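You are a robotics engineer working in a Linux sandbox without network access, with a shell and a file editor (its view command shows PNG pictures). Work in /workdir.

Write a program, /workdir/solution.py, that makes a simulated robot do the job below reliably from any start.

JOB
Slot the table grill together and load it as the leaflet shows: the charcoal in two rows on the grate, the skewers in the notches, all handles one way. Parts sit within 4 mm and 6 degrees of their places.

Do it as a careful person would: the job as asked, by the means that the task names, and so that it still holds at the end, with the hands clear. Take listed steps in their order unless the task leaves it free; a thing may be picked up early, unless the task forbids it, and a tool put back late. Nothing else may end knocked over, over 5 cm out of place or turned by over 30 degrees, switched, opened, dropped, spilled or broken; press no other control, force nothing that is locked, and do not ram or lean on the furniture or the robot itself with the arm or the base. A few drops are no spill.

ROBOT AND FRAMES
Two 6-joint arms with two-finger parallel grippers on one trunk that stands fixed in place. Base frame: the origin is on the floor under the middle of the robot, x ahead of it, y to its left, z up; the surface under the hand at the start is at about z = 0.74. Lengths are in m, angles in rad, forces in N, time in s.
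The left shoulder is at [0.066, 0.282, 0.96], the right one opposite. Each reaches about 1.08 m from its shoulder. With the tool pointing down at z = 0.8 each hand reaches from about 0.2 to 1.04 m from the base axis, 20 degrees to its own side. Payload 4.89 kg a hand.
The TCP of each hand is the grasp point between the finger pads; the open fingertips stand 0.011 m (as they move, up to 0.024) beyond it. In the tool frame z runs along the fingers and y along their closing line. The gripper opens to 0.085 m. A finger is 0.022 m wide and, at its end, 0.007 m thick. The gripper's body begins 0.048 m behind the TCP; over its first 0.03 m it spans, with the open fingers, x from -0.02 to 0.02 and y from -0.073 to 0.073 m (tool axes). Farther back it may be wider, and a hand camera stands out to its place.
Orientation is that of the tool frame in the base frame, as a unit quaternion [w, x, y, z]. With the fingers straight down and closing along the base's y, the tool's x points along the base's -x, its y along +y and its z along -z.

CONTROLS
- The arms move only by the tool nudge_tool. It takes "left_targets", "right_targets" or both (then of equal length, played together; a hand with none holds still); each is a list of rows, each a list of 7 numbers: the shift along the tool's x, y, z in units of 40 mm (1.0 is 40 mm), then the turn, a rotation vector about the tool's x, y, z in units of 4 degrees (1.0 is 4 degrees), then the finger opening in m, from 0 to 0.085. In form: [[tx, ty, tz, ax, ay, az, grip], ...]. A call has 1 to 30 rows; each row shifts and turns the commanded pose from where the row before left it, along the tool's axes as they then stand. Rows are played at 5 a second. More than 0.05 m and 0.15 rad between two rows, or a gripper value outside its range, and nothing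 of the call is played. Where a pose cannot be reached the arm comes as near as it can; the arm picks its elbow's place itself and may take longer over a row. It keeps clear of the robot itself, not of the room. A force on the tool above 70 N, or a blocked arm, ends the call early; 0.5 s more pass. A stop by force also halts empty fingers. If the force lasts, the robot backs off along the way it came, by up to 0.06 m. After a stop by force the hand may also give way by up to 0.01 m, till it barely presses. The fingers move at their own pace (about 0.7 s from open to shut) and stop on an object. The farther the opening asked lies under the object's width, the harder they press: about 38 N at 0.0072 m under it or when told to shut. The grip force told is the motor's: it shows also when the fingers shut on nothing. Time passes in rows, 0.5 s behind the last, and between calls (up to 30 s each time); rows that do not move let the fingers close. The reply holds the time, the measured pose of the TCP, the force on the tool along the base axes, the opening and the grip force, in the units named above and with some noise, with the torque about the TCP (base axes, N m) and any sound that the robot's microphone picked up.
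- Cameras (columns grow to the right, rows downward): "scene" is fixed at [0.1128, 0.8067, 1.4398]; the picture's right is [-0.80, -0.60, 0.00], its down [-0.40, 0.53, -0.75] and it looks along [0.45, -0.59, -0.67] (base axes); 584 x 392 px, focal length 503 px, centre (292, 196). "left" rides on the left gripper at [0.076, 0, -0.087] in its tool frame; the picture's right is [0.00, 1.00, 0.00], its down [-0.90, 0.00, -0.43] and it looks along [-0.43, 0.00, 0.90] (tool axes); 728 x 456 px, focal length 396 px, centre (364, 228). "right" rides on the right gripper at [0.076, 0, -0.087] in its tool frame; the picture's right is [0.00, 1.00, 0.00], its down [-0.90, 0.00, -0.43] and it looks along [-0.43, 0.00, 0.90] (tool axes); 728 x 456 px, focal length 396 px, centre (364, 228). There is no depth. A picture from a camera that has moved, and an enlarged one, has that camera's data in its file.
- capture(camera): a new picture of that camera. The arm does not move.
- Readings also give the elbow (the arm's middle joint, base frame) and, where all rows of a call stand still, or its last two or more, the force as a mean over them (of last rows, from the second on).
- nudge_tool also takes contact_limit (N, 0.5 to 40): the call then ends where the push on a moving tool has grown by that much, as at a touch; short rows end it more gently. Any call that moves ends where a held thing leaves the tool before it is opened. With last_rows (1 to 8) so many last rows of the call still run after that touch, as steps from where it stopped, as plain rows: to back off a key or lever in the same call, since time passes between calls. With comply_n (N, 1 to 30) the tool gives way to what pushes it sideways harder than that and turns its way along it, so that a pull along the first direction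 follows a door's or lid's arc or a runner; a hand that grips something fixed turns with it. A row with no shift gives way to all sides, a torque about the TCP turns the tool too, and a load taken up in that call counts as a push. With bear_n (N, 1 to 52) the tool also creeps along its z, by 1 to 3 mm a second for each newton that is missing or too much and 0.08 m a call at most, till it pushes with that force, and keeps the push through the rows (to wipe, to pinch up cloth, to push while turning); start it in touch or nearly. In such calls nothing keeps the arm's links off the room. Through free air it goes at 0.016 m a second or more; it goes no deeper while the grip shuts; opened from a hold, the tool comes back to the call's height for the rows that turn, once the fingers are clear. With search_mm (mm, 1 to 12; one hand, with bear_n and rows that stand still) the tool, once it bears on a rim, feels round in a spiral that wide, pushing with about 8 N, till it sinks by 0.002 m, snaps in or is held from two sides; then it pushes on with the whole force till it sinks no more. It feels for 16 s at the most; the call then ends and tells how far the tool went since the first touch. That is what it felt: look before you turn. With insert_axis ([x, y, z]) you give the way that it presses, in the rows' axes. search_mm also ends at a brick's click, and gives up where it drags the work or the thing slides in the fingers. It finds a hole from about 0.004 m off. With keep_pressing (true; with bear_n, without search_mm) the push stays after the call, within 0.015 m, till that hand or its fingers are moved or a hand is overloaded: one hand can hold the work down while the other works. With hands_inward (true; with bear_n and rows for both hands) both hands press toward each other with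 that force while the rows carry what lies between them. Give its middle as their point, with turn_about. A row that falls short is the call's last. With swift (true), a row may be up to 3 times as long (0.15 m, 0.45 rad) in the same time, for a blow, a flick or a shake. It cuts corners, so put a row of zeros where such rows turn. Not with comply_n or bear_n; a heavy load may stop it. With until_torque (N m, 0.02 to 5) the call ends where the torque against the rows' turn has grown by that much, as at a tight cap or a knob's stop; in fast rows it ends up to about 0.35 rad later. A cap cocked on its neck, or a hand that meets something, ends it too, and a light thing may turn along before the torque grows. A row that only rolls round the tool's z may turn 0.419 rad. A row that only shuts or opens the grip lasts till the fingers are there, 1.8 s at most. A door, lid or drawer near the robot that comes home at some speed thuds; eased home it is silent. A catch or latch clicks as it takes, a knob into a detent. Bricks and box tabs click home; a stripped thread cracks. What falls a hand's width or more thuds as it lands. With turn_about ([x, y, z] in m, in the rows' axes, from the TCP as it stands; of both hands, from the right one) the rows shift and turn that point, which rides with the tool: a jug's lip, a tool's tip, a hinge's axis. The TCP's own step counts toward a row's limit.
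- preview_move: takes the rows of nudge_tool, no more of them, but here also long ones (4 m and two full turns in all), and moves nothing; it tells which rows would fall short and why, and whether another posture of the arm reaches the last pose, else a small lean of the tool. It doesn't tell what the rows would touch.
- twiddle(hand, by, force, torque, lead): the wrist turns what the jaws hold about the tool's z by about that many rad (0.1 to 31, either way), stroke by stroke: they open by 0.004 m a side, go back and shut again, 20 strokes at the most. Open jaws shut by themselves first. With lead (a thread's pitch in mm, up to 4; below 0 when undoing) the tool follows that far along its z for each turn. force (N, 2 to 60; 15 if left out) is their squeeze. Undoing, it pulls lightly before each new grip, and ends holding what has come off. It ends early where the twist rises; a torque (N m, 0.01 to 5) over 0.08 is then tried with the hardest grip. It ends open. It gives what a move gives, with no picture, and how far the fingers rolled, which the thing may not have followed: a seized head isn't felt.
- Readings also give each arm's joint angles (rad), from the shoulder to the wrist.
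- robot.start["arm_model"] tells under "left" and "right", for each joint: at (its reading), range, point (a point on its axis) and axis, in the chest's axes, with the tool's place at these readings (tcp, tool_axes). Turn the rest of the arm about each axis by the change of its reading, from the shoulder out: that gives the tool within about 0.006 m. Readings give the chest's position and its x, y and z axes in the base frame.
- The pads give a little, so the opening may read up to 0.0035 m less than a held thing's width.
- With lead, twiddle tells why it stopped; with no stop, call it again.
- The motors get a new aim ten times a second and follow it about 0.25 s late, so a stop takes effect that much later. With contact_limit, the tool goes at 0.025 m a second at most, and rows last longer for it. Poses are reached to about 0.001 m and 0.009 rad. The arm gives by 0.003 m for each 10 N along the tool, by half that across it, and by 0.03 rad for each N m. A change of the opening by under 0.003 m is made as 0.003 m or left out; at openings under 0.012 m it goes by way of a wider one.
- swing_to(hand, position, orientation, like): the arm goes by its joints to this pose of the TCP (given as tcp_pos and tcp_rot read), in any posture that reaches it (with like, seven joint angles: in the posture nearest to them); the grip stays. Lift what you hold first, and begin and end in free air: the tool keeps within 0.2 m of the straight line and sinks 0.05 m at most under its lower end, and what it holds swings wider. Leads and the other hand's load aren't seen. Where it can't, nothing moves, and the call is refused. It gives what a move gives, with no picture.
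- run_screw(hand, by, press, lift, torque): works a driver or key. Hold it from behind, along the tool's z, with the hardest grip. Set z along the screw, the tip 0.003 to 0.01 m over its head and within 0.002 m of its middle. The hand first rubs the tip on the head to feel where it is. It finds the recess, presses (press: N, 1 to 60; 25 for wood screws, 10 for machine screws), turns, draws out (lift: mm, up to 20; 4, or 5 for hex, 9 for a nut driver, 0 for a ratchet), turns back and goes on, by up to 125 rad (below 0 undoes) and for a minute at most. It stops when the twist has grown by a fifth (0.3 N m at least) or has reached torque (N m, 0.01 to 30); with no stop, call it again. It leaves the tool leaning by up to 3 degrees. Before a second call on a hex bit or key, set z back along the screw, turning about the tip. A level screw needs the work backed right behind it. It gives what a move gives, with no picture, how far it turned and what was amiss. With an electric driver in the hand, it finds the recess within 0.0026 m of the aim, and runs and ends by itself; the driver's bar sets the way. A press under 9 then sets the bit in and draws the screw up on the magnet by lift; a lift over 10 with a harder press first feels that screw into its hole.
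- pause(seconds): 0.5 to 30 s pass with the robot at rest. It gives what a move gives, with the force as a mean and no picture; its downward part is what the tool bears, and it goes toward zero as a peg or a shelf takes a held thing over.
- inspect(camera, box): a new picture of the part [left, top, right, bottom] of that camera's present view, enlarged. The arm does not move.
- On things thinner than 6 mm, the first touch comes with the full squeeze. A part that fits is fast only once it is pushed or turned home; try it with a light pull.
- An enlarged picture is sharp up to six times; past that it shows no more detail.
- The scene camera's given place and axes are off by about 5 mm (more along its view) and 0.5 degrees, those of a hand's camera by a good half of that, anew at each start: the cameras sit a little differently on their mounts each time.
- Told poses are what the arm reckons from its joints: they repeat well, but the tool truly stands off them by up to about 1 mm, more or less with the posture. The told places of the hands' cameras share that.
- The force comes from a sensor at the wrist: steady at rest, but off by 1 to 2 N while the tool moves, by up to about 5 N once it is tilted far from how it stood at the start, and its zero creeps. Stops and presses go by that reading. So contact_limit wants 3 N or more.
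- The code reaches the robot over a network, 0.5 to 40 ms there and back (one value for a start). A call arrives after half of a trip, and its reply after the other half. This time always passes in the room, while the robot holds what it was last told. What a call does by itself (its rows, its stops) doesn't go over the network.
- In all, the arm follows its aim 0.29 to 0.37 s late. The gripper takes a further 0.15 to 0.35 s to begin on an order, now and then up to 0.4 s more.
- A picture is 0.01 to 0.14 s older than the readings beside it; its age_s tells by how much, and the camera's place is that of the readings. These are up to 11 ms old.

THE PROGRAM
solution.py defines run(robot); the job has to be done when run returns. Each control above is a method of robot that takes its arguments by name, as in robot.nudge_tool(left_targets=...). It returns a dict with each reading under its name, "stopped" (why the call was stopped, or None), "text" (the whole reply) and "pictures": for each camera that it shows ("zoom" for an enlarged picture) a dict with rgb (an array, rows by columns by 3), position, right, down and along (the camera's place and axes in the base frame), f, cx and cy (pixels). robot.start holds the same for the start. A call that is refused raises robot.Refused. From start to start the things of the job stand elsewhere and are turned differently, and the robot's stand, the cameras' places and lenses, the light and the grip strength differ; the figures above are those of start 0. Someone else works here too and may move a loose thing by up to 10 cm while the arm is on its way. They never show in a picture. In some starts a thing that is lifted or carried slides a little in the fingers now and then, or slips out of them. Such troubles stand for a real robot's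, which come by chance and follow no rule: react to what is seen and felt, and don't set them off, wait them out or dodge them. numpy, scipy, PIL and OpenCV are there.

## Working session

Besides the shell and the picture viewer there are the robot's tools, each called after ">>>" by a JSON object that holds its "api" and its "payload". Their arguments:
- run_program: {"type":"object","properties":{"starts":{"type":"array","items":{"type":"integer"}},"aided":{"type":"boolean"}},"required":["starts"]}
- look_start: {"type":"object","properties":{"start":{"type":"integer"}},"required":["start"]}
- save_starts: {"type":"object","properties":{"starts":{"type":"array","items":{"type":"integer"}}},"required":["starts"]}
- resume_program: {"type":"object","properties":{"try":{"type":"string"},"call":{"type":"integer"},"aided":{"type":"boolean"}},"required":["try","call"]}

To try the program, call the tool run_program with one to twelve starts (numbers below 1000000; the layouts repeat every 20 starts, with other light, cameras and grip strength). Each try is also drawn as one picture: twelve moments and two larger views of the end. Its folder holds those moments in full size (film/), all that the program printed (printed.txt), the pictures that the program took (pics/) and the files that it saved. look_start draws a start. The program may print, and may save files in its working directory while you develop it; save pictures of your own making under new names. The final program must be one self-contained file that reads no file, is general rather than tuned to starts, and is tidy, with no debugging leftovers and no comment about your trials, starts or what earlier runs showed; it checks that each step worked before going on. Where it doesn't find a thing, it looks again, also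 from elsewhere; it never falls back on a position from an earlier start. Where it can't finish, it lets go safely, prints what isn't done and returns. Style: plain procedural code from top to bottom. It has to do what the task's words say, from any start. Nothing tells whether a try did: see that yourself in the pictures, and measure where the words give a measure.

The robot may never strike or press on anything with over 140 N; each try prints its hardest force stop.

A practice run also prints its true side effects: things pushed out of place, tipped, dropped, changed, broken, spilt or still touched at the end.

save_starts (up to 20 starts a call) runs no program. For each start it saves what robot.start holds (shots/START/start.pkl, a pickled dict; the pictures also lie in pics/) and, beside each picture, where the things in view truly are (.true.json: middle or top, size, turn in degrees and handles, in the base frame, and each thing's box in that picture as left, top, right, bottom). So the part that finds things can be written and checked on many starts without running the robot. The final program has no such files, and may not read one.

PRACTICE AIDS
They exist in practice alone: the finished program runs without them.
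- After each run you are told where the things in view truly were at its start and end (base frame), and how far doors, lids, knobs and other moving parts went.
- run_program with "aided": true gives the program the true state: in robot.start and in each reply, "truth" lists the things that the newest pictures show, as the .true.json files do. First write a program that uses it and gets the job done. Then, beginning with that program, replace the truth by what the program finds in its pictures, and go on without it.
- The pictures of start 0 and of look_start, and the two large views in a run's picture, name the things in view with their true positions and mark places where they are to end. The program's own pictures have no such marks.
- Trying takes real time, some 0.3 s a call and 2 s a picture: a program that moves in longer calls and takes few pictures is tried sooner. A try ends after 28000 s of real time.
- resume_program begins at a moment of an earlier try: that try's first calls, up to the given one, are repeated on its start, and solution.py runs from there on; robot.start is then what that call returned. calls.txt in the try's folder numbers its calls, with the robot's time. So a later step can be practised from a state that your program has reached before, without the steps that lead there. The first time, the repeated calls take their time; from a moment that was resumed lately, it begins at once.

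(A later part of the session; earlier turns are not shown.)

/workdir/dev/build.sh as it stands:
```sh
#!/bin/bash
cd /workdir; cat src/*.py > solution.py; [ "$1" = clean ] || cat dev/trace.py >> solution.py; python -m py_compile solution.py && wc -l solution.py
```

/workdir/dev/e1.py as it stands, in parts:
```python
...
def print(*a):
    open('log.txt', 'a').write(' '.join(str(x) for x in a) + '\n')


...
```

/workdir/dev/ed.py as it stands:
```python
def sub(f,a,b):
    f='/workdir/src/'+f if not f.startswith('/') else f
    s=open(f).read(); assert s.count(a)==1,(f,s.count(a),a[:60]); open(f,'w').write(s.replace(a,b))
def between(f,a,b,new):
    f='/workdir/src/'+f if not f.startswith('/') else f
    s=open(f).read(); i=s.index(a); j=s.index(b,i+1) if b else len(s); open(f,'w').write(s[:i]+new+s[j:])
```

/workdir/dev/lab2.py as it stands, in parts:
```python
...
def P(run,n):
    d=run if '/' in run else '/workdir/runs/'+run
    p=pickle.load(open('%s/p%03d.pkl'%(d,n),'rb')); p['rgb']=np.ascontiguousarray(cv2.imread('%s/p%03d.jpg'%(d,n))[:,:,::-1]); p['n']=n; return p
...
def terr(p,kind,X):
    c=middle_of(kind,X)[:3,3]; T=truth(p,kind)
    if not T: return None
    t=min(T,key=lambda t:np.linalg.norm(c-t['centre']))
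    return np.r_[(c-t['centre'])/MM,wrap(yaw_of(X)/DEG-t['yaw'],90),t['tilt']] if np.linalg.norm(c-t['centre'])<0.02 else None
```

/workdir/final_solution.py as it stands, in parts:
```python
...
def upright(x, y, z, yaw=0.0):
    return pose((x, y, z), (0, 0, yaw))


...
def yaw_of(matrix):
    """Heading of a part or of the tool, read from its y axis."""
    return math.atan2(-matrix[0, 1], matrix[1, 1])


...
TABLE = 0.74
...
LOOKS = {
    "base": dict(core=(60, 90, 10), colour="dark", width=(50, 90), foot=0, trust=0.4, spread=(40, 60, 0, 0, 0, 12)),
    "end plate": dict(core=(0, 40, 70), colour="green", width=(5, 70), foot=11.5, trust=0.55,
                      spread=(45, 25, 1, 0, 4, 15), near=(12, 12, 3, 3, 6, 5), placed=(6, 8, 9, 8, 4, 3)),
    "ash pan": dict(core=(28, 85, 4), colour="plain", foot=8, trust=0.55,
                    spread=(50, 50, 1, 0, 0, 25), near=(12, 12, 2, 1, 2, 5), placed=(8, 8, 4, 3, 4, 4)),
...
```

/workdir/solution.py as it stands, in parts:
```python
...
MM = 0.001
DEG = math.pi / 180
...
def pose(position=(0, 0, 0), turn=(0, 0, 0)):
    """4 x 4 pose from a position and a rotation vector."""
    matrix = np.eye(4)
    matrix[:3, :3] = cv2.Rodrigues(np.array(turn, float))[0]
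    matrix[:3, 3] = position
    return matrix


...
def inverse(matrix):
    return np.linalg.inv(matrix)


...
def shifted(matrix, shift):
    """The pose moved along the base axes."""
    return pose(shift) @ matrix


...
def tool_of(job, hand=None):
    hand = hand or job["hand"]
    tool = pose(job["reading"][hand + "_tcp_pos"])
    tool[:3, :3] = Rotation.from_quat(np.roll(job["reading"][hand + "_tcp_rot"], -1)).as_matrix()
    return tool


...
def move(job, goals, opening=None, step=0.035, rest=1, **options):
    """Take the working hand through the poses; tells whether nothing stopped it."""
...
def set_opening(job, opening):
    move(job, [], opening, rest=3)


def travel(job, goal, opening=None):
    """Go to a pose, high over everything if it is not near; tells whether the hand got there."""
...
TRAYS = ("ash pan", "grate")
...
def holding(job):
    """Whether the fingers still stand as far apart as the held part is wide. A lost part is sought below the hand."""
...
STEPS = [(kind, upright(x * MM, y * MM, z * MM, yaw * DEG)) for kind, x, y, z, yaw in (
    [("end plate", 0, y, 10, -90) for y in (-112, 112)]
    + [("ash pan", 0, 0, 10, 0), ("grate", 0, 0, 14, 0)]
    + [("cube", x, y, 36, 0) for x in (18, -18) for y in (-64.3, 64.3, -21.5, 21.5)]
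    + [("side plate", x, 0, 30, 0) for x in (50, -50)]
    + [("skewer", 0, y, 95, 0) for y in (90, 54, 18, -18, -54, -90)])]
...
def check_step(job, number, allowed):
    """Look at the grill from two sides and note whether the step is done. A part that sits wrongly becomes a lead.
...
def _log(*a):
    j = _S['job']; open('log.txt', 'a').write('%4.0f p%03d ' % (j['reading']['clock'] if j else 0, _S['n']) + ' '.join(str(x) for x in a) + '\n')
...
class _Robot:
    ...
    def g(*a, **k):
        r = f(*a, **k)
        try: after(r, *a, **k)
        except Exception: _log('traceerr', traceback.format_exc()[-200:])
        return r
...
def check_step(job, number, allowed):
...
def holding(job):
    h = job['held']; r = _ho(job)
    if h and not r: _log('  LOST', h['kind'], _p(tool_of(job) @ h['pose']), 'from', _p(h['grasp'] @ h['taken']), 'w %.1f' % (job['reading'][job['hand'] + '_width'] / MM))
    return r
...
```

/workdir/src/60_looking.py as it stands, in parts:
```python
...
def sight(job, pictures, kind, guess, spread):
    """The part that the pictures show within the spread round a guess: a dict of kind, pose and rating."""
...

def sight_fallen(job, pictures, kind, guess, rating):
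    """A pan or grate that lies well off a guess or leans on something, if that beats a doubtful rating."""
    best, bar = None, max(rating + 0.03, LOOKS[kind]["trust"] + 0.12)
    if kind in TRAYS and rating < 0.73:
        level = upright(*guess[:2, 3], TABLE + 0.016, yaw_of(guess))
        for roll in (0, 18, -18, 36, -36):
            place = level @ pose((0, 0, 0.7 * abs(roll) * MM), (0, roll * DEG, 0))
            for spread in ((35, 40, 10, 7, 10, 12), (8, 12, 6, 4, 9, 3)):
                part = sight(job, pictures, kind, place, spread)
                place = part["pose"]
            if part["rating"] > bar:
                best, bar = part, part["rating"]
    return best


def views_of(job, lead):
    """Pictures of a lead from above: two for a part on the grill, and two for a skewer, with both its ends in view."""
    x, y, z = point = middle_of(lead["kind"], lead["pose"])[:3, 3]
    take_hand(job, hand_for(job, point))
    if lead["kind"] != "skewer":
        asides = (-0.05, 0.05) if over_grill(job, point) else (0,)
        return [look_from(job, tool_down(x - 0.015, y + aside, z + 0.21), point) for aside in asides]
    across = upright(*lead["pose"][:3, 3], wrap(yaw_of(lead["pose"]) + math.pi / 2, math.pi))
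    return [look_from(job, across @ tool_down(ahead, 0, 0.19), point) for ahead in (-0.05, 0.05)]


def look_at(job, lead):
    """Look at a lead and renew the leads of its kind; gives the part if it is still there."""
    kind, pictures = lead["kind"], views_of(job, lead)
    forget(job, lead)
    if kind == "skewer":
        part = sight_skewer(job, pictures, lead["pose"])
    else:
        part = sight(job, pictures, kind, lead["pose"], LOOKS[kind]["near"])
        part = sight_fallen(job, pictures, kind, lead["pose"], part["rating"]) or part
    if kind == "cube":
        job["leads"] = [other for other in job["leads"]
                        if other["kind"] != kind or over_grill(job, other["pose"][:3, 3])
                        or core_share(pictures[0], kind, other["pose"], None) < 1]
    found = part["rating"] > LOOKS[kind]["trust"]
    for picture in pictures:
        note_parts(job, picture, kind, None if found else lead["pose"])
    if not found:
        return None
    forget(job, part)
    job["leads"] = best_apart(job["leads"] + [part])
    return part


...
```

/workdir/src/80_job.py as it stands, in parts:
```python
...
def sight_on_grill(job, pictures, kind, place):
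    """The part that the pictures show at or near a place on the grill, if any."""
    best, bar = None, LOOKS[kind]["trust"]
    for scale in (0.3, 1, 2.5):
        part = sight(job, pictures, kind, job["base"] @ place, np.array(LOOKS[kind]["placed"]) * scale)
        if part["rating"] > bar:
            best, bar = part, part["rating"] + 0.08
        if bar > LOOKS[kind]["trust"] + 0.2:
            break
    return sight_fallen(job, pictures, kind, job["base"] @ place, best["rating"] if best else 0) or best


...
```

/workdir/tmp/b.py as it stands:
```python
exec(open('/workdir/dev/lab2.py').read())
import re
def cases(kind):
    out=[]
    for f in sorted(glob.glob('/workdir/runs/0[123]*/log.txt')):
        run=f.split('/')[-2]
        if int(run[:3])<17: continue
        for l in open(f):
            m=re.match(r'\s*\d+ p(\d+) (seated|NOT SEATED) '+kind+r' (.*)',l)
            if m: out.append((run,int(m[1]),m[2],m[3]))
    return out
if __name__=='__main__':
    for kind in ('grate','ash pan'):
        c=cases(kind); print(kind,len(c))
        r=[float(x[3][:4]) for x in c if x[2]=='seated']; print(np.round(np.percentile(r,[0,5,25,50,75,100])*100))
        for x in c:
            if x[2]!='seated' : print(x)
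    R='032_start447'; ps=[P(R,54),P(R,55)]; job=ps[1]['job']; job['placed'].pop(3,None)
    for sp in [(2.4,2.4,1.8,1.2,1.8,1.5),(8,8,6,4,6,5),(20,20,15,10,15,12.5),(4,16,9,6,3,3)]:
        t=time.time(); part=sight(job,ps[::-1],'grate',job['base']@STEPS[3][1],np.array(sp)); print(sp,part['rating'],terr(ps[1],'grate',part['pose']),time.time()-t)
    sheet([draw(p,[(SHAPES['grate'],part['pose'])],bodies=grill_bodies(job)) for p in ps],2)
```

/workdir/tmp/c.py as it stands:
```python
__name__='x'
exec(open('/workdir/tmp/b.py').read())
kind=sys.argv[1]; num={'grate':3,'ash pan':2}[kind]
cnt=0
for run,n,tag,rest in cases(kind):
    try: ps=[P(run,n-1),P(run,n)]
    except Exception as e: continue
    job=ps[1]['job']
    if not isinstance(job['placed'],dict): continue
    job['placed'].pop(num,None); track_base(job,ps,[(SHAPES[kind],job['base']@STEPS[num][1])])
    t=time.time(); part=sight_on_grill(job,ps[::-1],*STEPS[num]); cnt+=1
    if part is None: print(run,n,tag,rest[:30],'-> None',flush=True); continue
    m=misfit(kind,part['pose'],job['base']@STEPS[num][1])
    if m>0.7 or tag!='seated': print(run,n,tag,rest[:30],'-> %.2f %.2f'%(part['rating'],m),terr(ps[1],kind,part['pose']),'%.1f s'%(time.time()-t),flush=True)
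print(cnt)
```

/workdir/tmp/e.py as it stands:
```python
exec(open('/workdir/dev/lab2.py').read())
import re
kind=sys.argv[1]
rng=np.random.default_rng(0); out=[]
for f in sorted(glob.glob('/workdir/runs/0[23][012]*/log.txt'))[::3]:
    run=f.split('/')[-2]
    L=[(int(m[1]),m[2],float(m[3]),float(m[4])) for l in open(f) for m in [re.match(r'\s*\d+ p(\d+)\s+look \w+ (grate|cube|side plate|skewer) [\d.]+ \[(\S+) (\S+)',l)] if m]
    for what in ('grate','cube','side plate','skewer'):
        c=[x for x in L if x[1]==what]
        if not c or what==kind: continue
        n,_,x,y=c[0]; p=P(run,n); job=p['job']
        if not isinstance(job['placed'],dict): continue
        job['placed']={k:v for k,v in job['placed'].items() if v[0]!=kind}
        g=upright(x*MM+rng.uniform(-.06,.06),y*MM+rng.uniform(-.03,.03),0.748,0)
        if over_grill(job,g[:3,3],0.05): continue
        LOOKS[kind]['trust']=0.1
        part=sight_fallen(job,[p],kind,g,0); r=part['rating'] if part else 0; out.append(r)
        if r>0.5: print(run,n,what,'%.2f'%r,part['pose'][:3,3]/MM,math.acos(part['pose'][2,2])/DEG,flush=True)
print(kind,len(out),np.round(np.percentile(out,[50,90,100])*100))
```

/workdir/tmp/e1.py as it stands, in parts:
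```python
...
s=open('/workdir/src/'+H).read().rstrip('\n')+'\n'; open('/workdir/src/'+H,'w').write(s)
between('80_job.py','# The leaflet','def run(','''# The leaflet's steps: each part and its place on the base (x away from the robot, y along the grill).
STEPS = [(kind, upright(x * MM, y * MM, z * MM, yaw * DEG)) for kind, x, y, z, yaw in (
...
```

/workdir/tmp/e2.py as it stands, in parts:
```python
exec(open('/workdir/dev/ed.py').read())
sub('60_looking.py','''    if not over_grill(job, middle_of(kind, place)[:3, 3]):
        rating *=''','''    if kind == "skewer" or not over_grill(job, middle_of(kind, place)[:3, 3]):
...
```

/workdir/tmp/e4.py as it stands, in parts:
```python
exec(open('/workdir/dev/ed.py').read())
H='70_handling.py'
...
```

```bash
cd /workdir && cat > dev/inject5.py <<'E'

# ---- DEV: the first pan is dropped on the grate's edge (or over the grill), the first grate over the grill
del STEPS[4:]
_pk4, _once = pick, set()
def pick(job, part, place):
    r = _pk4(job, part, place); k = part['kind']
    if r and k in TRAYS and k not in _once:
        _once.add(k); g = np.random.default_rng(int(job['base'][0, 3] * 1e5))
        if k == 'ash pan':
            d = np.array([-g.uniform(32, 70), g.uniform(-15, 15), -g.uniform(60, 100)])
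            move(job, [shifted(tool_of(job), d * MM)])
        else:
            d = np.array([g.uniform(-22, 22), g.uniform(-14, 14), g.uniform(90, 130)])
            travel(job, job['base'] @ pose(d * MM, (0, 0, g.uniform(-6, 6) * DEG)) @ place @ inverse(job['held']['pose']))
        set_opening(job, 0.085); _log('  INJECT', k, d)
        move(job, [shifted(tool_of(job), (0, 0, 0.03))]); holding(job)
        if k == 'grate': check_step(job, 3, 0.8); job['placed'].pop(3, None)
        return False
    return r
E
dev/build.sh && cat dev/inject5.py >> solution.py
```

```text
1403 solution.py
```

>>> {"api": "run_program", "payload": {"starts": [445,461,462,466,468,469], "aided": true}}

```text
start 445: the program ran to its end; ended at 390 s after 194 calls; force stops 0; side effects: none; picture: runs/034_start445/film.png
truly, at the start (base frame, m): grill base middle [0.765, 0.086, 0.753], turned -88.0 degrees; green end plate middle [0.798, 0.385, 0.794], turned -90.0 degrees; notched side plate middle [0.866, 0.385, 0.789], turned -90.0 degrees; green end plate middle [0.764, 0.385, 0.794], turned -90.0 degrees; notched side plate middle [0.832, 0.385, 0.789], turned -90.0 degrees; ash pan middle [0.697, 0.385, 0.758], turned -90.0 degrees; fire grate middle [0.594, 0.385, 0.771], turned -90.0 degrees; charcoal cube middle [0.569, -0.012, 0.756], turned 37.0 degrees; charcoal cube middle [0.576, 0.108, 0.756], turned -89.0 degrees; charcoal cube middle [0.575, 0.052, 0.756], turned -93.0 degrees; charcoal cube middle [0.525, 0.111, 0.752], turned -46.0 degrees; charcoal cube middle [0.527, 0.216, 0.752], turned 93.0 degrees; charcoal cube middle [0.626, 0.108, 0.756], turned -94.0 degrees; charcoal cube middle [0.625, 0.052, 0.756], turned -87.0 degrees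; charcoal cube middle [0.625, -0.004, 0.756], turned -91.0 degrees; beef skewer middle [0.725, -0.115, 0.76], turned -93.0 degrees
truly, at the end (base frame, m): grill base middle [0.765, 0.086, 0.753], turned -88.0 degrees; green end plate middle [0.768, -0.025, 0.793], turned 2.0 degrees; notched side plate middle [0.866, 0.385, 0.789], turned -90.0 degrees; green end plate middle [0.76, 0.198, 0.793], turned 2.0 degrees; notched side plate middle [0.832, 0.385, 0.789], turned -90.0 degrees; ash pan middle [0.763, 0.086, 0.76], turned -88.0 degrees; fire grate middle [0.764, 0.087, 0.777], turned -88.0 degrees; charcoal cube middle [0.569, -0.012, 0.756], turned 37.0 degrees; charcoal cube middle [0.576, 0.108, 0.756], turned -89.0 degrees; charcoal cube middle [0.575, 0.052, 0.756], turned -93.0 degrees; charcoal cube middle [0.525, 0.111, 0.752], turned -46.0 degrees; charcoal cube middle [0.527, 0.216, 0.752], turned 93.0 degrees; charcoal cube middle [0.626, 0.108, 0.756], turned -94.0 degrees; charcoal cube middle [0.625, 0.052, 0.756], turned -87.0 degrees; charcoal cube middle [0.625, -0.004, 0.756], turned -91.0 degrees; beef skewer middle [0.725, -0.115, 0.76], turned -93.0 degrees
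The grill is put together and loaded.

start 461: the program ran to its end; ended at 504 s after 251 calls; force stops 0; side effects: none; picture: runs/034_start461/film.png
truly, at the start (base frame, m): grill base middle [0.609, -0.013, 0.753], turned -92.0 degrees; green end plate middle [0.648, 0.285, 0.794], turned -90.0 degrees; notched side plate middle [0.716, 0.285, 0.789], turned -90.0 degrees; green end plate middle [0.614, 0.285, 0.794], turned -90.0 degrees; notched side plate middle [0.682, 0.285, 0.789], turned -90.0 degrees; ash pan middle [0.547, 0.285, 0.758], turned -90.0 degrees; fire grate middle [0.444, 0.285, 0.771], turned -90.0 degrees; charcoal cube middle [0.373, -0.024, 0.752], turned -37.0 degrees; charcoal cube middle [0.424, 0.008, 0.756], turned -88.0 degrees; charcoal cube middle [0.424, -0.048, 0.756], turned -92.0 degrees; charcoal cube middle [0.422, 0.08, 0.756], turned -163.0 degrees; charcoal cube middle [0.474, 0.008, 0.756], turned -93.0 degrees; charcoal cube middle [0.474, -0.048, 0.756], turned -86.0 degrees; charcoal cube middle [0.474, -0.104, 0.756], turned -90.0 degrees; beef skewer middle [0.566, -0.215, 0.76], turned -90.0 degrees; beef skewer middle [0.566, -0.259, 0.76], turned -90.0 degrees
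truly, at the end (base frame, m): grill base middle [0.61, -0.013, 0.753], turned -92.0 degrees; green end plate middle [0.605, -0.125, 0.793], turned -2.0 degrees; notched side plate middle [0.716, 0.285, 0.789], turned -90.0 degrees; green end plate middle [0.613, 0.099, 0.793], turned -2.0 degrees; notched side plate middle [0.682, 0.285, 0.789], turned -90.0 degrees; ash pan middle [0.612, -0.014, 0.76], turned -92.0 degrees; fire grate middle [0.611, -0.013, 0.777], turned 88.0 degrees; charcoal cube middle [0.373, -0.024, 0.752], turned -37.0 degrees; charcoal cube middle [0.424, 0.008, 0.756], turned -88.0 degrees; charcoal cube middle [0.424, -0.048, 0.756], turned -92.0 degrees; charcoal cube middle [0.389, -0.232, 0.752], turned 149.0 degrees; charcoal cube middle [0.422, 0.08, 0.756], turned -163.0 degrees; charcoal cube middle [0.474, 0.008, 0.756], turned -93.0 degrees; charcoal cube middle [0.474, -0.048, 0.756], turned -86.0 degrees; charcoal cube middle [0.474, -0.104, 0.756], turned -90.0 degrees; beef skewer middle [0.566, -0.215, 0.76], turned -90.0 degrees
The grill is put together and loaded.

start 462: the program ran to its end; ended at 338 s after 171 calls; force stops 0; side effects: none; picture: runs/034_start462/film.png
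truly, at the start (base frame, m): grill base middle [0.659, 0.13, 0.753], turned -90.0 degrees; green end plate middle [0.698, 0.435, 0.794], turned -90.0 degrees; notched side plate middle [0.766, 0.435, 0.789], turned -90.0 degrees; green end plate middle [0.664, 0.435, 0.794], turned -90.0 degrees; notched side plate middle [0.732, 0.435, 0.789], turned -90.0 degrees; ash pan middle [0.597, 0.435, 0.758], turned -90.0 degrees; fire grate middle [0.494, 0.435, 0.771], turned -90.0 degrees; charcoal cube middle [0.559, 0.265, 0.752], turned 94.0 degrees; charcoal cube middle [0.474, 0.158, 0.756], turned -88.0 degrees; charcoal cube middle [0.474, 0.102, 0.756], turned -92.0 degrees; charcoal cube middle [0.427, -0.016, 0.752], turned 94.0 degrees; charcoal cube middle [0.771, 0.091, 0.752], turned -21.0 degrees; charcoal cube middle [0.524, 0.158, 0.756], turned -93.0 degrees; charcoal cube middle [0.524, 0.102, 0.756], turned -86.0 degrees; charcoal cube middle [0.425, 0.242, 0.752], turned 1.0 degrees; beef skewer middle [0.619, -0.07, 0.76], turned -89.0 degrees
truly, at the end (base frame, m): grill base middle [0.659, 0.13, 0.753], turned -90.0 degrees; green end plate middle [0.658, 0.02, 0.793], turned 0.0 degrees; notched side plate middle [0.766, 0.435, 0.789], turned -90.0 degrees; green end plate middle [0.658, 0.242, 0.793], turned 0.0 degrees; notched side plate middle [0.732, 0.435, 0.789], turned -90.0 degrees; ash pan middle [0.659, 0.13, 0.76], turned 90.0 degrees; fire grate middle [0.659, 0.13, 0.777], turned -90.0 degrees; charcoal cube middle [0.559, 0.265, 0.752], turned 94.0 degrees; charcoal cube middle [0.474, 0.158, 0.756], turned -88.0 degrees; charcoal cube middle [0.474, 0.102, 0.756], turned -92.0 degrees; charcoal cube middle [0.427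, -0.016, 0.752], turned 94.0 degrees; charcoal cube middle [0.771, 0.091, 0.752], turned -21.0 degrees; charcoal cube middle [0.524, 0.158, 0.756], turned -93.0 degrees; charcoal cube middle [0.524, 0.102, 0.756], turned -86.0 degrees; charcoal cube middle [0.425, 0.242, 0.752], turned 1.0 degrees; beef skewer middle [0.619, -0.07, 0.76], turned -89.0 degrees
The grill is put together and loaded.

start 466: the program ran to its end; ended at 384 s after 189 calls; force stops 0; side effects: none; picture: runs/034_start466/film.png
truly, at the start (base frame, m): grill base middle [0.609, -0.02, 0.753], turned -90.0 degrees; green end plate middle [0.648, 0.285, 0.794], turned -90.0 degrees; notched side plate middle [0.716, 0.285, 0.789], turned -90.0 degrees; green end plate middle [0.614, 0.285, 0.794], turned -90.0 degrees; notched side plate middle [0.682, 0.285, 0.789], turned -90.0 degrees; ash pan middle [0.547, 0.285, 0.758], turned -90.0 degrees; fire grate middle [0.444, 0.285, 0.771], turned -90.0 degrees; charcoal cube middle [0.453, 0.089, 0.756], turned -79.0 degrees; charcoal cube middle [0.424, 0.02, 0.756], turned -92.0 degrees; charcoal cube middle [0.42, -0.036, 0.756], turned -96.0 degrees; charcoal cube middle [0.368, -0.225, 0.752], turned -111.0 degrees; charcoal cube middle [0.746, 0.028, 0.752], turned -2.0 degrees; charcoal cube middle [0.474, 0.016, 0.756], turned -97.0 degrees; charcoal cube middle [0.47, -0.039, 0.756], turned -90.0 degrees; charcoal cube middle [0.384, -0.152, 0.752], turned -84.0 degrees; beef skewer middle [0.566, -0.215, 0.76], turned -90.0 degrees
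truly, at the end (base frame, m): grill base middle [0.609, -0.02, 0.753], turned -90.0 degrees; green end plate middle [0.608, -0.132, 0.793], turned 0.0 degrees; notched side plate middle [0.716, 0.285, 0.789], turned -90.0 degrees; green end plate middle [0.608, 0.092, 0.793], turned 0.0 degrees; notched side plate middle [0.682, 0.285, 0.789], turned -90.0 degrees; ash pan middle [0.608, -0.02, 0.76], turned 90.0 degrees; fire grate middle [0.61, -0.02, 0.777], turned 90.0 degrees; charcoal cube middle [0.453, 0.089, 0.756], turned -79.0 degrees; charcoal cube middle [0.424, 0.02, 0.756], turned -92.0 degrees; charcoal cube middle [0.42, -0.036, 0.756], turned -96.0 degrees; charcoal cube middle [0.368, -0.225, 0.752], turned -111.0 degrees; charcoal cube middle [0.746, 0.028, 0.752], turned -2.0 degrees; charcoal cube middle [0.474, 0.016, 0.756], turned -97.0 degrees; charcoal cube middle [0.47, -0.039, 0.756], turned -90.0 degrees; charcoal cube middle [0.384, -0.152, 0.752], turned -84.0 degrees; beef skewer middle [0.566, -0.215, 0.76], turned -90.0 degrees
The grill is put together and loaded.

start 468: the program ran to its end; ended at 344 s after 177 calls; force stops 0; side effects: none; picture: runs/034_start468/film.png
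truly, at the start (base frame, m): grill base middle [0.661, 0.025, 0.753], turned -91.0 degrees; green end plate middle [0.698, 0.335, 0.794], turned -90.0 degrees; notched side plate middle [0.766, 0.335, 0.789], turned -90.0 degrees; green end plate middle [0.664, 0.335, 0.794], turned -90.0 degrees; notched side plate middle [0.732, 0.335, 0.789], turned -90.0 degrees; ash pan middle [0.597, 0.335, 0.758], turned -90.0 degrees; fire grate middle [0.494, 0.335, 0.771], turned -90.0 degrees; charcoal cube middle [0.518, 0.108, 0.756], turned 23.0 degrees; charcoal cube middle [0.474, 0.058, 0.756], turned -88.0 degrees; charcoal cube middle [0.474, 0.002, 0.756], turned -92.0 degrees; charcoal cube middle [0.474, -0.054, 0.756], turned -85.0 degrees; charcoal cube middle [0.425, 0.144, 0.752], turned 8.0 degrees; charcoal cube middle [0.524, 0.058, 0.756], turned -93.0 degrees; charcoal cube middle [0.524, 0.002, 0.756], turned -86.0 degrees; charcoal cube middle [0.443, -0.121, 0.752], turned 111.0 degrees; beef skewer middle [0.421, -0.296, 0.752], turned -179.0 degrees
truly, at the end (base frame, m): grill base middle [0.661, 0.025, 0.753], turned -91.0 degrees; green end plate middle [0.661, 0.137, 0.793], turned 179.0 degrees; notched side plate middle [0.766, 0.335, 0.789], turned -90.0 degrees; green end plate middle [0.659, -0.087, 0.793], turned 179.0 degrees; notched side plate middle [0.732, 0.335, 0.789], turned -90.0 degrees; ash pan middle [0.663, 0.025, 0.76], turned -90.0 degrees; fire grate middle [0.661, 0.025, 0.777], turned -91.0 degrees; charcoal cube middle [0.518, 0.108, 0.756], turned 23.0 degrees; charcoal cube middle [0.474, 0.058, 0.756], turned -88.0 degrees; charcoal cube middle [0.425, 0.144, 0.752], turned 8.0 degrees; beef skewer middle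 [0.421, -0.296, 0.752], turned -179.0 degrees; beef skewer middle [0.616, -0.209, 0.76], turned -90.0 degrees; beef skewer middle [0.616, -0.253, 0.76], turned -90.0 degrees; beef skewer middle [0.616, -0.297, 0.76], turned -90.0 degrees; beef skewer middle [0.616, -0.341, 0.76], turned -90.0 degrees; beef skewer middle [0.611, -0.519, 0.752], turned -41.0 degrees
The grill is put together and loaded.

start 469: the program ran to its end; ended at 455 s after 264 calls; force stops 0; side effects: none; picture: runs/034_start469/film.png
truly, at the start (base frame, m): grill base middle [0.61, -0.017, 0.753], turned -92.0 degrees; green end plate middle [0.648, 0.285, 0.794], turned -90.0 degrees; notched side plate middle [0.716, 0.285, 0.789], turned -90.0 degrees; green end plate middle [0.614, 0.285, 0.794], turned -90.0 degrees; notched side plate middle [0.682, 0.285, 0.789], turned -90.0 degrees; ash pan middle [0.547, 0.285, 0.758], turned -90.0 degrees; fire grate middle [0.444, 0.285, 0.771], turned -90.0 degrees; charcoal cube middle [0.376, -0.129, 0.752], turned -161.0 degrees; charcoal cube middle [0.424, 0.008, 0.756], turned -88.0 degrees; charcoal cube middle [0.424, -0.048, 0.756], turned -92.0 degrees; charcoal cube middle [0.373, -0.035, 0.752], turned -70.0 degrees; charcoal cube middle [0.736, 0.001, 0.752], turned 38.0 degrees; charcoal cube middle [0.474, 0.008, 0.756], turned -93.0 degrees; charcoal cube middle [0.474, -0.048, 0.756], turned -86.0 degrees; charcoal cube middle [0.388, -0.182, 0.752], turned 180.0 degrees; beef skewer middle [0.562, -0.219, 0.76], turned -89.0 degrees
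truly, at the end (base frame, m): grill base middle [0.61, -0.017, 0.753], turned -92.0 degrees; green end plate middle [0.605, -0.13, 0.793], turned 178.0 degrees; notched side plate middle [0.716, 0.285, 0.789], turned -90.0 degrees; green end plate middle [0.613, 0.095, 0.793], turned -2.0 degrees; notched side plate middle [0.682, 0.285, 0.789], turned -90.0 degrees; ash pan middle [0.609, -0.017, 0.76], turned -92.0 degrees; fire grate middle [0.611, -0.017, 0.777], turned -92.0 degrees; charcoal cube middle [0.376, -0.129, 0.752], turned -161.0 degrees; charcoal cube middle [0.424, 0.008, 0.756], turned -88.0 degrees; charcoal cube middle [0.424, -0.048, 0.756], turned -92.0 degrees; charcoal cube middle [0.373, -0.035, 0.752], turned -70.0 degrees; charcoal cube middle [0.736, 0.001, 0.752], turned 38.0 degrees; charcoal cube middle [0.474, 0.008, 0.756], turned -93.0 degrees; charcoal cube middle [0.474, -0.048, 0.756], turned -86.0 degrees; charcoal cube middle [0.388, -0.182, 0.752], turned 180.0 degrees; beef skewer middle [0.562, -0.219, 0.76], turned -89.0 degrees
The grill is put together and loaded.
```

```bash
cd /workdir && for s in 445 461 462 466 468 469; do echo "== $s"; grep -E "INJECT|look.*(pan|grate)|stop|(seated|SEATED) (ash|grate)|SEARCH|TRAVEL|FAILED|LAID" runs/034_start$s/log.txt | cut -c1-140 | tail -n +2; done
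```

```text
== 445
 124 p028   pick FAILED left cost 1.6 [764 386 835.5 y-89.8 t0.0] hold [-0 -0 84.0 y90.0 t0.0] open 22 w 22.0 
 202 p039   look left ash pan 0.87 [697 385 747.4 y0.1 t1.7] err [ 0.5  0.2 -0.6] ty0.1 tt0
 221 p040   INJECT ash pan [-63.5  14.6 -97.6]
 227 p041   look left ash pan 0.73 [668 402 746.9 y-5.2 t21.3] err [ -0.8  -4.8 -13.8] ty2.8 tt13
 233 p042   pick FAILED left cost 6.4 [717 397 760.9 y86.2 t21.3] hold [-42 0 31.0 y-90.0 t0.0] open 20 w 20.1 
 239 p043   look left ash pan 0.77 [666 402 747.6 y-5.7 t21.4] err [ -2.4  -4.5 -13.1] ty2.3 tt13
 244 p044   pick FAILED left cost 6.1 [641 427 792.8 y85.5 t21.4] hold [-42 25 31.0 y90.0 t0.0] open 20 w 20.1 
 250 p045   look left ash pan 0.76 [667 403 746.4 y-5.7 t21.5] err [ -1.7  -4.3 -14.3] ty2.3 tt13
 256 p046   pick FAILED left cost 6.5 [716 397 760.2 y85.6 t21.5] hold [-42 0 31.0 y-90.0 t0.0] open 20 w 19.5 
 261 p047   look left ash pan 0.89 [670 406 760.0 y-7.8 t13.5] err [ 0.2  0.4 -0.3] ty0.2 tt13
 297 p051 seated ash pan 0.82 [-1.2  0.2 -0.4] [-0.   0.1  0.3] err [-0.4  0.6 -0.4] ty0.4 tt0
 302 p052   look left grate 0.91 [594 385 747.4 y-0.0 t0.3] err [ 0.1  0.6 -0.6] ty-0.0 tt0
 327 p053   INJECT grate [  4.2  13.1 127. ]
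 334 p055 NOT SEATED grate 0.76 [ 3.2 12.   5.9] [ 3.2 -0.4 -5.6] err [ 0.5  0.7 -0.1] ty-0.4 tt4
 344 p057   look left grate 0.76 [769 99 756.8 y-3.6 t3.2] err [ 1.1 -0.2 -3.2] ty-0.6 tt4
 385 p061 seated grate 0.75 [-0.2  1.1 -0.5] [0.2 0.1 0.2] err [ 0.6  0.5 -0.5] ty0.4 tt0
== 461
 204 p038   INJECT ash pan [-42.  -11.6 -70. ]
 209 p039   look left ash pan 0.87 [526 266 758.8 y-173.9 t13.2] err [ 0.7  0.1 -0.5] ty0.1 tt13
 225 p040   pick FAILED left cost 3.1 [493 262 798.4 y-83.6 t13.2] hold [-42 0 31.0 y-90.0 t0.0] open 20 w 20.0 
 230 p041   look left ash pan 0.87 [550 246 746.5 y5.1 t1.4] err [ 1.2 -0.1 -1.5] ty0.1 tt0
 237 p042       stop: row 9 (left hand): the force on the tool changed  [592.4 249.1 792.2] [-0.4  0.1  0.6] lim 5
 241 p042   pick FAILED left cost 3.2 [592 250 776.5 y-84.9 t1.4] hold [-42 -0 31.0 y90.0 t0.0] open 20 w 19.6 
 246 p043   look left ash pan 0.85 [550 246 746.5 y5.1 t0.8] err [ 1.  -0.2 -1.5] ty0.1 tt0
 257 p044       stop: row 3 (left hand): the held thing left the tool;  [508.3 242.2 817.9] [ 0.2  0.1 -0.3] lim None
 261 p044   pick FAILED left cost 3.1 [509 242 777.9 y-84.9 t0.8] hold [-42 0 31.0 y-90.0 t0.0] open 14 w 14.0 
 266 p045   look left ash pan 0.83 [549 245 747.0 y5.0 t0.2] err [ 0.5 -0.5 -1. ] ty-0.0 tt0
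 272 p046       stop: row 9 (left hand): the force on the tool changed  [589.9 249.  791.8] [ 0.  -0.4  0.5] lim 5
 276 p046   pick FAILED left cost 3.3 [591 249 777.8 y95.0 t0.2] hold [-42 0 31.0 y-90.0 t0.0] open 14 w 13.6 
 282 p047   look left ash pan 0.86 [550 245 746.7 y5.1 t0.3] err [ 0.6 -0.7 -1.3] ty0.1 tt0
 316 p051 seated ash pan 0.85 [ 0.9  0.1 -0.6] [-0.1  0.1 -0.2] err [ 0.5 -0.4 -0.6] ty-0.0 tt0
 320 p052   look left grate 0.84 [444 286 747.1 y0.3 t0.6] err [ 0.2 -0.1 -0.9] ty0.3 tt0
 334 p053       stop: row 5 (left hand): the held thing left the tool;  [443.9 286.1 924.5] [ 0.1  0.1 -0.9] lim None
 339 p053   pick FAILED left cost 10.6 [444 286 774.6 y-89.7 t0.6] hold [-0 -0 27.5 y90.0 t0.0] open 85 w 84.8 
 344 p054   look left grate 0.84 [439 288 747.0 y-177.0 t0.6] err [ 0.5  0.1 -1. ] ty-0.0 tt0
 368 p055   INJECT grate [-19.7   8.1 129.6]
 374 p057 NOT SEATED grate 0.73 [ 2.7 -0.4  7.1] [-0.1 13.8  3.2] err [ 0.4 -0.3 -0.9] ty0.3 tt14
 385 p059   look left grate 0.76 [607 -13 761.9 y1.2 t13.2] err [ 0.2 -0.1 -0.7] ty0.2 tt14
 411 p061       stop: row 5 (left hand): the force on the tool changed  [609.5 -33.  793.6] [ 0.2 -0.7 -0.1] lim 6
 422 p063 NOT SEATED grate 0.75 [-4.7  1.   6.9] [  0.1 -12.7  -1.2] err [-0.2 -0.3 -0.1] ty-0.1 tt13
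 427 p065   look left grate 0.78 [610 -12 761.6 y-3.1 t12.9] err [-0.1 -0.3  0. ] ty-0.1 tt13
 446 p066   pick FAILED left cost 10.7 [604 -11 788.4 y86.9 t12.9] hold [-0 -0 27.5 y90.0 t0.0] open 85 w 85.3 
 453 p068 NOT SEATED grate 0.71 [-3.7  0.2 -0.6] [-0.1 -0.1 -0. ] err [-9.3  0.6 -0.6] ty0.0 tt0
 463 p070   look left grate 0.74 [616 -13 753.6 y-2.0 t0.2] err [ 0.   0.4 -0.4] ty0.0 tt0
 499 p074 seated grate 0.76 [ 1.2  0.  -0.3] [ 0.  -0.5 -0.1] err [ 0.7  0.4 -0.3] ty0.0 tt0
== 462
 203 p038   INJECT ash pan [-57.7   5.8 -81.1]
 208 p039   look left ash pan 0.87 [574 442 746.7 y0.5 t2.5] err [-0.3 -0.3 -1.3] ty0.5 tt0
 248 p043 seated ash pan 0.78 [ 0.5 -0.8  0.8] [-0.7  0.8  0.2] err [ 0.6 -1.   0.8] ty0.6 tt0
 252 p044   look left grate 0.78 [494 435 747.3 y0.4 t0.2] err [ 0.3 -0.2 -0.7] ty0.4 tt0
 274 p045   INJECT grate [ 14.2   7.3 118.4]
 280 p047 NOT SEATED grate 0.64 [13.2  6.6 15.4] [-0.   0.1  4.7] err [-0.1 -0.4 -0.6] ty0.1 tt0
 290 p049   look left grate 0.69 [673 135 766.9 y5.5 t1.7] err [ 0.9 -2.5 -3.1] ty0.5 tt0
 329 p053 seated grate 0.62 [-0.  -0.3 -0.3] [-0.1 -1.  -0. ] err [ 0.  -0.3 -0.3] ty0.4 tt0
== 466
 203 p038   INJECT ash pan [-60.2  -3.7 -87. ]
 208 p039   look left ash pan 0.71 [513 281 771.4 y-179.2 t33.1] err [-0.5 -0.3  0.8] ty0.8 tt33
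 224 p040   pick FAILED left cost 3.1 [495 280 820.0 y-89.3 t33.1] hold [-42 0 31.0 y-90.0 t0.0] open 20 w 20.0 
 230 p041   look left ash pan 0.87 [539 259 746.4 y0.6 t1.2] err [ 0.8 -0.7 -1.6] ty-0.4 tt0
 237 p042       stop: row 10 (left hand): the force on the tool changed [579.7 260.2 785.9] [ 0.  -0.1  0.7] lim 5
 242 p042   pick FAILED left cost 3.3 [581 260 776.6 y-89.4 t1.2] hold [-42 -0 31.0 y90.0 t0.0] open 20 w 20.0 
 246 p043   look left ash pan 0.86 [538 259 746.5 y0.7 t1.4] err [ 0.4 -0.8 -1.5] ty-0.3 tt0
 253 p044       stop: row 11 (left hand): the force on the tool changed [577.8 260.  783. ] [-0.7 -0.1  0.5] lim 5
 276 p045       stop: row 6 (left hand): the force on the tool changed  [567.2 -19.5 789.7] [0.4 0.2 0.9] lim 5
 286 p047 seated ash pan 0.83 [-0.2 -0.1 -0.8] [-0.2  0.2  0.1] err [ 0.6 -0.1 -0.8] ty0.3 tt0
 290 p048   look left grate 0.87 [442 285 747.5 y0.5 t0.6] err [-0.2 -0.4 -0.5] ty0.5 tt0
 312 p049   INJECT grate [-14.8  -4.7 101.6]
 319 p051 NOT SEATED grate 0.70 [-8.6 -1.8  7.8] [ 1.2 -5.8 -0.2] err [ 2.2  0.9 -8.2] ty1.1 tt0
 329 p053   look left grate 0.69 [602 -22 762.0 y-0.4 t5.5] err [ 2.2  0.8 -8.1] ty0.6 tt0
 375 p057 seated grate 0.63 [ 0.9 -0.5 -0.7] [-0.2 -0.1  0.3] err [-0.2 -0.7 -0.7] ty0.5 tt0
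== 468
 198 p038   INJECT ash pan [-44.2  11.1 -71.3]
 203 p039   look left ash pan 0.83 [595 346 748.0 y179.4 t3.1] err [ 1.3 -0.  -0. ] ty-1.6 tt0
 211 p040       stop: row 8 (left hand): the force on the tool changed  [636.7 348.1 792.3] [-0.7 -0.3  0.5] lim 5
 214 p040   pick FAILED left cost 3.4 [637 348 777.9 y-90.6 t3.1] hold [-42 -0 31.0 y90.0 t0.0] open 20 w 19.6 
 219 p041   look left ash pan 0.85 [595 346 747.5 y179.7 t3.5] err [ 1.5 -0.1 -0.5] ty-1.3 tt0
 254 p045 seated ash pan 0.85 [-0.6 -0.9 -0.5] [-0.1  0.3 -0.5] err [ 0.6 -1.8 -0.5] ty-0.2 tt0
 258 p046   look left grate 0.85 [495 333 747.5 y-0.4 t0.7] err [ 1.2 -1.6 -0.5] ty-0.4 tt0
 279 p047   INJECT grate [ -0.1   4.1 116.9]
 285 p049 NOT SEATED grate 0.71 [14.5  5.7  7.2] [ 4.6 -0.3 -5.6] err [ 0.6 -1.3 -0.8] ty-0.4 tt5
 295 p051   look left grate 0.72 [677 32 759.7 y-6.1 t5.7] err [ 0.9 -0.8 -2.4] ty-0.1 tt5
 334 p055 seated grate 0.69 [ 0.5 -0.2 -0.3] [-0.  -0.5 -0.2] err [ 0.8 -1.  -0.3] ty0.1 tt0
== 469
 202 p038   INJECT ash pan [-48.3   5.9 -91.3]
 208 p039   look left ash pan MISSING [499 291 748.0 y179.8 t0.0]
 215 p042   SEARCH ash pan 0 []
 252 p058   SEARCH ash pan 1 []
 292 p074   SEARCH ash pan 2 [('[515 289 748.0 y-0.0 t0.0]', 0.58)]
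 298 p075   look left ash pan 0.73 [512 291 771.7 y-0.2 t34.7] err [-0.1  0.1 -0.1] ty-0.2 tt34
 314 p076       stop: row 7 (left hand): the held thing left the tool;  [550.8  59.  961.3] [0.2 0.3 0.3] lim None
 316 p076     TRAVEL FAILED [569 -14 870.6 y87.9 t0.3] [551 59 961.3 y88.4 t8.4]
 322 p078 NOT SEATED ash pan nothing there
 331 p081   SEARCH ash pan 0 [('[495 163 748.0 y-26.9 t0.0]', 0.69)]
 334 p082   look left ash pan 0.91 [497 162 748.5 y-30.2 t0.4] err [ 0.3  0.5 -0.5] ty-0.2 tt1
 368 p086 seated ash pan 0.88 [-0.2  0.5 -0.9] [0.1 1.2 0.1] err [ 0.8  0.1 -0.9] ty-0.0 tt0
 372 p087   look left grate 0.86 [437 286 744.8 y-5.1 t1.6] err [ 0.2 -0.7 -3.2] ty-0.1 tt0
 394 p088   INJECT grate [-10.6   7.4 102.3]
 401 p090 NOT SEATED grate 0.76 [-4.8  4.3  1.8] [ 5.9 -4.6  0.8] err [ 1.5 -0.4 -6.2] ty0.0 tt5
 410 p092   look left grate 0.79 [607 -9 756.9 y-0.6 t8.1] err [ 1.1  0.1 -5.3] ty0.4 tt5
 446 p096 seated grate 0.71 [ 0.6  0.6 -0.4] [-0.   0.1  0.2] err [-0.3  0.2 -0.4] ty0.1 tt0
```

```bash
cd /workdir && cat > tmp/d.py <<'E'
exec(open('/workdir/dev/lab2.py').read())
def sf2(job, pictures, kind, guess, rating):
    level = upright(*guess[:2, 3], TABLE + 0.016, yaw_of(guess))
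    parts = [sight(job, pictures, kind, level @ pose((0, 0, 0.7 * abs(roll) * MM), (0, roll * DEG, 0)), (35, 40, 10, 7, 10, 12)) for roll in (0, 18, -18, 36, -36)]
    for spread in ((14, 20, 16, 6, 14, 6), (8, 10, 10, 4, 9, 3), (4, 5, 5, 2, 5, 2)):
        parts = sorted(parts, key=lambda part: -part["rating"])[:2]
        parts += [sight(job, pictures, kind, part["pose"], spread) for part in parts]
    return max(parts, key=lambda part: part["rating"])
C=[('032_start445',[41],(698,384)),('032_start445',[45],(665,380)),('032_start445',[78],(664,381)),
('034_start445',[41],(634,400)),('034_start445',[43],(668,402)),('034_start445',[45],(666,402)),('034_start445',[47],(667,403)),
('034_start461',[39],(505,274)),('034_start466',[39],(487,281)),('034_start469',[39],(499,291)),('034_start469',[75],(515,289)),
('033_start461',[39],(577,282)),('033_start462',[39],(632,455)),('033_start463',[39],(582,311))]
for R,ns,g in C:
    ps=[P(R,n) for n in ns]; job=ps[0]['job']; job['leads']=[l for l in job['leads'] if l['kind']!='ash pan']
    o=''
    for f in (sight_fallen,sf2):
        t=time.time(); part=f(job,ps,'ash pan',upright(g[0]*MM,g[1]*MM,0.748,0),0)
        o+=' | None' if part is None else ' | %.2f %s t%.0f %.1fs'%(part['rating'],terr(ps[0],'ash pan',part['pose']),math.acos(part['pose'][2,2])/DEG,time.time()-t)
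    print(R,ns,o)
E
python tmp/d.py
```

```text
032_start445 [41]  | 0.80 [-0.4  0.6 -0.5  0.3 33. ] t34 1.1s | 0.80 [-0.4  0.5 -0.4  0.3 33. ] t34 1.1s
032_start445 [45]  | 0.76 [-0.6  0.8 -0.6  0.3 33. ] t34 1.1s | 0.76 [-0.6  0.8 -0.6  0.3 33. ] t34 1.1s
032_start445 [78]  | 0.74 [-0.8  1.  -0.4  0.4 33. ] t34 1.0s | 0.77 [-0.7  1.  -0.5  0.4 33. ] t34 1.0s
034_start445 [41]  | 0.88 [-0.6  0.9  0.7  0.4 13. ] t14 0.9s | 0.89 [-0.6  0.9  0.6  0.5 13. ] t14 0.9s
034_start445 [43]  | 0.84 [-0.4  0.9  0.7  0.5 13. ] t14 0.9s | 0.86 [-0.3  1.   0.9  0.4 13. ] t15 1.0s
034_start445 [45]  | 0.84 [-0.2  0.3  0.1  0.2 13. ] t14 1.0s | 0.87 [-0.3  0.7  0.6  0.2 13. ] t14 1.0s
034_start445 [47]  | 0.88 [-0.4  1.2  1.8  0.2 13. ] t14 1.1s | 0.88 [-0.4  1.1  1.8  0.3 13. ] t14 1.0s
034_start461 [39]  | 0.87 [ 0.7  0.1 -0.5  0.1 13. ] t13 1.1s | 0.87 [ 0.7  0.1 -0.5  0.1 13. ] t13 1.1s
034_start466 [39]  | None | 0.71 [-0.4 -0.5  0.6  0.8 33. ] t33 1.1s
034_start469 [39]  | 0.71 [ 0.   0.1 -0.4  0.  34. ] t34 1.0s | 0.71 [ 0.   0.1 -0.4  0.  34. ] t34 1.1s
034_start469 [75]  | 0.73 [-0.1  0.1 -0.1 -0.2 34. ] t35 1.0s | 0.73 [-0.1  0.3 -0.2 -0.2 34. ] t35 1.1s
033_start461 [39]  | 0.85 [ 0.2 -0.4 -1.   0.7 19. ] t19 1.1s | 0.86 [ 0.2 -0.4 -1.   0.7 19. ] t19 1.2s
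033_start462 [39]  | 0.86 [ 0.2  0.1 -0.9 -0.1 18. ] t17 1.2s | 0.87 [ 0.2  0.1 -0.9 -0.1 18. ] t18 1.2s
033_start463 [39]  | 0.87 [ 1.5 -0.  -1.1  0.2 17. ] t18 1.3s | 0.87 [ 1.5  0.  -1.2  0.2 17. ] t18 1.3s
```

```bash
cd /workdir && python - <<'E'
exec(open('/workdir/dev/ed.py').read())
between('60_looking.py','def sight_fallen','def views_of','''def sight_fallen(job, pictures, kind, guess, bar):
    """A pan or grate that lies well off a guess or leans on something, if one is rated above the bar."""
    if kind not in TRAYS or bar > 0.83:
        return None
    level = upright(*guess[:2, 3], TABLE + 0.016, yaw_of(guess))
    places = [level @ pose((0, 0, 0.7 * abs(roll) * MM), (0, roll * DEG, 0)) for roll in (0, 18, -18, 36, -36)]
    parts = []
    for spread in ((35, 40, 10, 7, 10, 12), (14, 20, 16, 6, 14, 6), (8, 10, 10, 4, 9, 3), (4, 5, 5, 2, 5, 2)):
        parts += [sight(job, pictures, kind, place, spread) for place in places]
        parts.sort(key=lambda part: -part["rating"])
        places = [part["pose"] for part in parts[:2]]
    return parts[0] if parts[0]["rating"] > max(bar, LOOKS[kind]["trust"] + 0.12) else None


''')
sub('60_looking.py','lead["pose"], part["rating"]) or part','lead["pose"], part["rating"] + 0.03) or part')
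sub('80_job.py','''    return sight_fallen(job, pictures, kind, job["base"] @ place, best["rating"] if best else 0) or best
''','''    # The grate's long bars match nearly as well when it lies off along them, so a small gain counts there.
    return sight_fallen(job, pictures, kind, job["base"] @ place, bar - 0.05 * (kind == "grate")) or best
''')
E
sed -i "s/runs\/0\[23\]\[012\]\*/runs\/0[23][0-2]*/" tmp/e.py
(timeout 570 python tmp/c.py grate > tmp/c1.txt 2>&1 &) ; timeout 300 python tmp/c.py 'ash pan' > tmp/c2.txt 2>&1; timeout 200 python tmp/e.py 'ash pan' > tmp/c3.txt 2>&1;  cat tmp/c2.txt tmp/c3.txt
```

```text
019_start240 40 NOT SEATED nothing there -> None
030_start416 43 NOT SEATED nothing there -> None
032_start441 40 NOT SEATED nothing there -> None
032_start445 80 NOT SEATED nothing there -> None
032_start447 40 NOT SEATED nothing there -> None
032_start450 40 NOT SEATED nothing there -> None
034_start469 78 NOT SEATED nothing there -> None
84
020_start229 42 grate 0.58 [442.5 285.8 740. ] 27.155073182327374
020_start262 47 cube 0.58 [479.9 137.7 777.1] 5.4289194776851755
020_start273 47 cube 0.54 [506.2   2.3 791.4] 62.428934788992535
021_start290 47 cube 0.59 [484.2 -25.8 771.1] 6.156029506273815
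022_start309 47 cube 0.53 [440.2 -16.1 773.8] 13.210334949826597
022_start318 91 side plate 0.51 [744.9 334.7 785.8] 47.62980327720157
030_start416 57 cube 0.54 [433.5 -24.2 772.3] 8.747399754836277
030_start416 116 side plate 0.52 [702.7 285.2 777.2] 39.63652705975804
ash pan 48 [40. 54. 59.]
```

```bash
cd /workdir && sleep 240; cat tmp/c1.txt; pgrep -f tmp/c.py
```

```text
019_start229 47 NOT SEATED 0.55 [-2.4  2.2 -0.4] [ 0.3 -0 -> 0.55 0.82 [ 0.2 -0.1 -0.4  0.8  0. ] 6.9 s
29078
29080
```

```bash
cd /workdir && sleep 45; cat tmp/c1.txt; pgrep -f tmp/c.py; sed -i 's/^for run,n,tag,rest in cases(kind):/for run,n,tag,rest in cases(kind)[int(sys.argv[2]) if sys.argv[2:] else 0:][::int(sys.argv[3]) if sys.argv[3:] else 1]:/' tmp/c.py; (timeout 500 python tmp/c.py grate 55 2 > tmp/c2.txt 2>&1 &) ; timeout 500 python tmp/c.py grate 56 2 > tmp/c3.txt 2>&1; sleep 15; cat tmp/c2.txt tmp/c3.txt
```

```text
019_start229 47 NOT SEATED 0.55 [-2.4  2.2 -0.4] [ 0.3 -0 -> 0.55 0.82 [ 0.2 -0.1 -0.4  0.8  0. ] 6.9 s
032_start441 54 NOT SEATED nothing there -> None
032_start447 50 NOT SEATED nothing there -> None
032_start447 55 seated 0.61 [0.9 1.7 1.1] [ 1.1 -1.7  -> 0.67 3.09 [-0.1  0.2 -0.5 -0.6  4. ] 5.5 s
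032_start450 50 NOT SEATED nothing there -> None
29078
29080
032_start441 54 NOT SEATED nothing there -> None
032_start447 50 NOT SEATED nothing there -> None
032_start450 50 NOT SEATED nothing there -> None
034_start445 55 NOT SEATED 0.76 [ 3.2 12.   5.9] [ 3.2 -0 -> 0.73 2.77 [ 0.4 -2.3 -0.2 -0.4  4. ] 8.9 s
034_start461 57 NOT SEATED 0.73 [ 2.7 -0.4  7.1] [-0.1 13 -> 0.71 2.62 [  4.7   5.3 -13.8   0.3  14. ] 8.4 s
034_start461 68 NOT SEATED 0.71 [-3.7  0.2 -0.6] [-0.1 -0 -> 0.71 0.94 [-9.3  0.7 -0.6  0.   0. ] 5.6 s
034_start462 47 NOT SEATED 0.64 [13.2  6.6 15.4] [-0.   0 -> 0.65 5.33 [-0.  -0.4 -0.6  0.1  0. ] 6.4 s
034_start466 51 NOT SEATED 0.70 [-8.6 -1.8  7.8] [ 1.2 -5 -> 0.70 2.94 [ 2.2  0.9 -8.2  1.1  0. ] 6.0 s
034_start468 49 NOT SEATED 0.71 [14.5  5.7  7.2] [ 4.6 -0 -> 0.71 4.29 [ 0.6 -1.4 -0.8 -0.4  5. ] 6.0 s
034_start469 90 NOT SEATED 0.76 [-4.8  4.3  1.8] [ 5.9 -4 -> 0.76 1.84 [ 1.3 -0.2 -5.3  0.1  5. ] 5.6 s
23
032_start447 55 seated 0.61 [0.9 1.7 1.1] [ 1.1 -1.7  -> 0.67 3.09 [-0.1  0.2 -0.5 -0.6  4. ] 8.6 s
034_start461 63 NOT SEATED 0.75 [-4.7  1.   6.9] [  0.1 - -> 0.75 2.83 [-0.2 -0.3 -0.1 -0.1 13. ] 7.7 s
23
```

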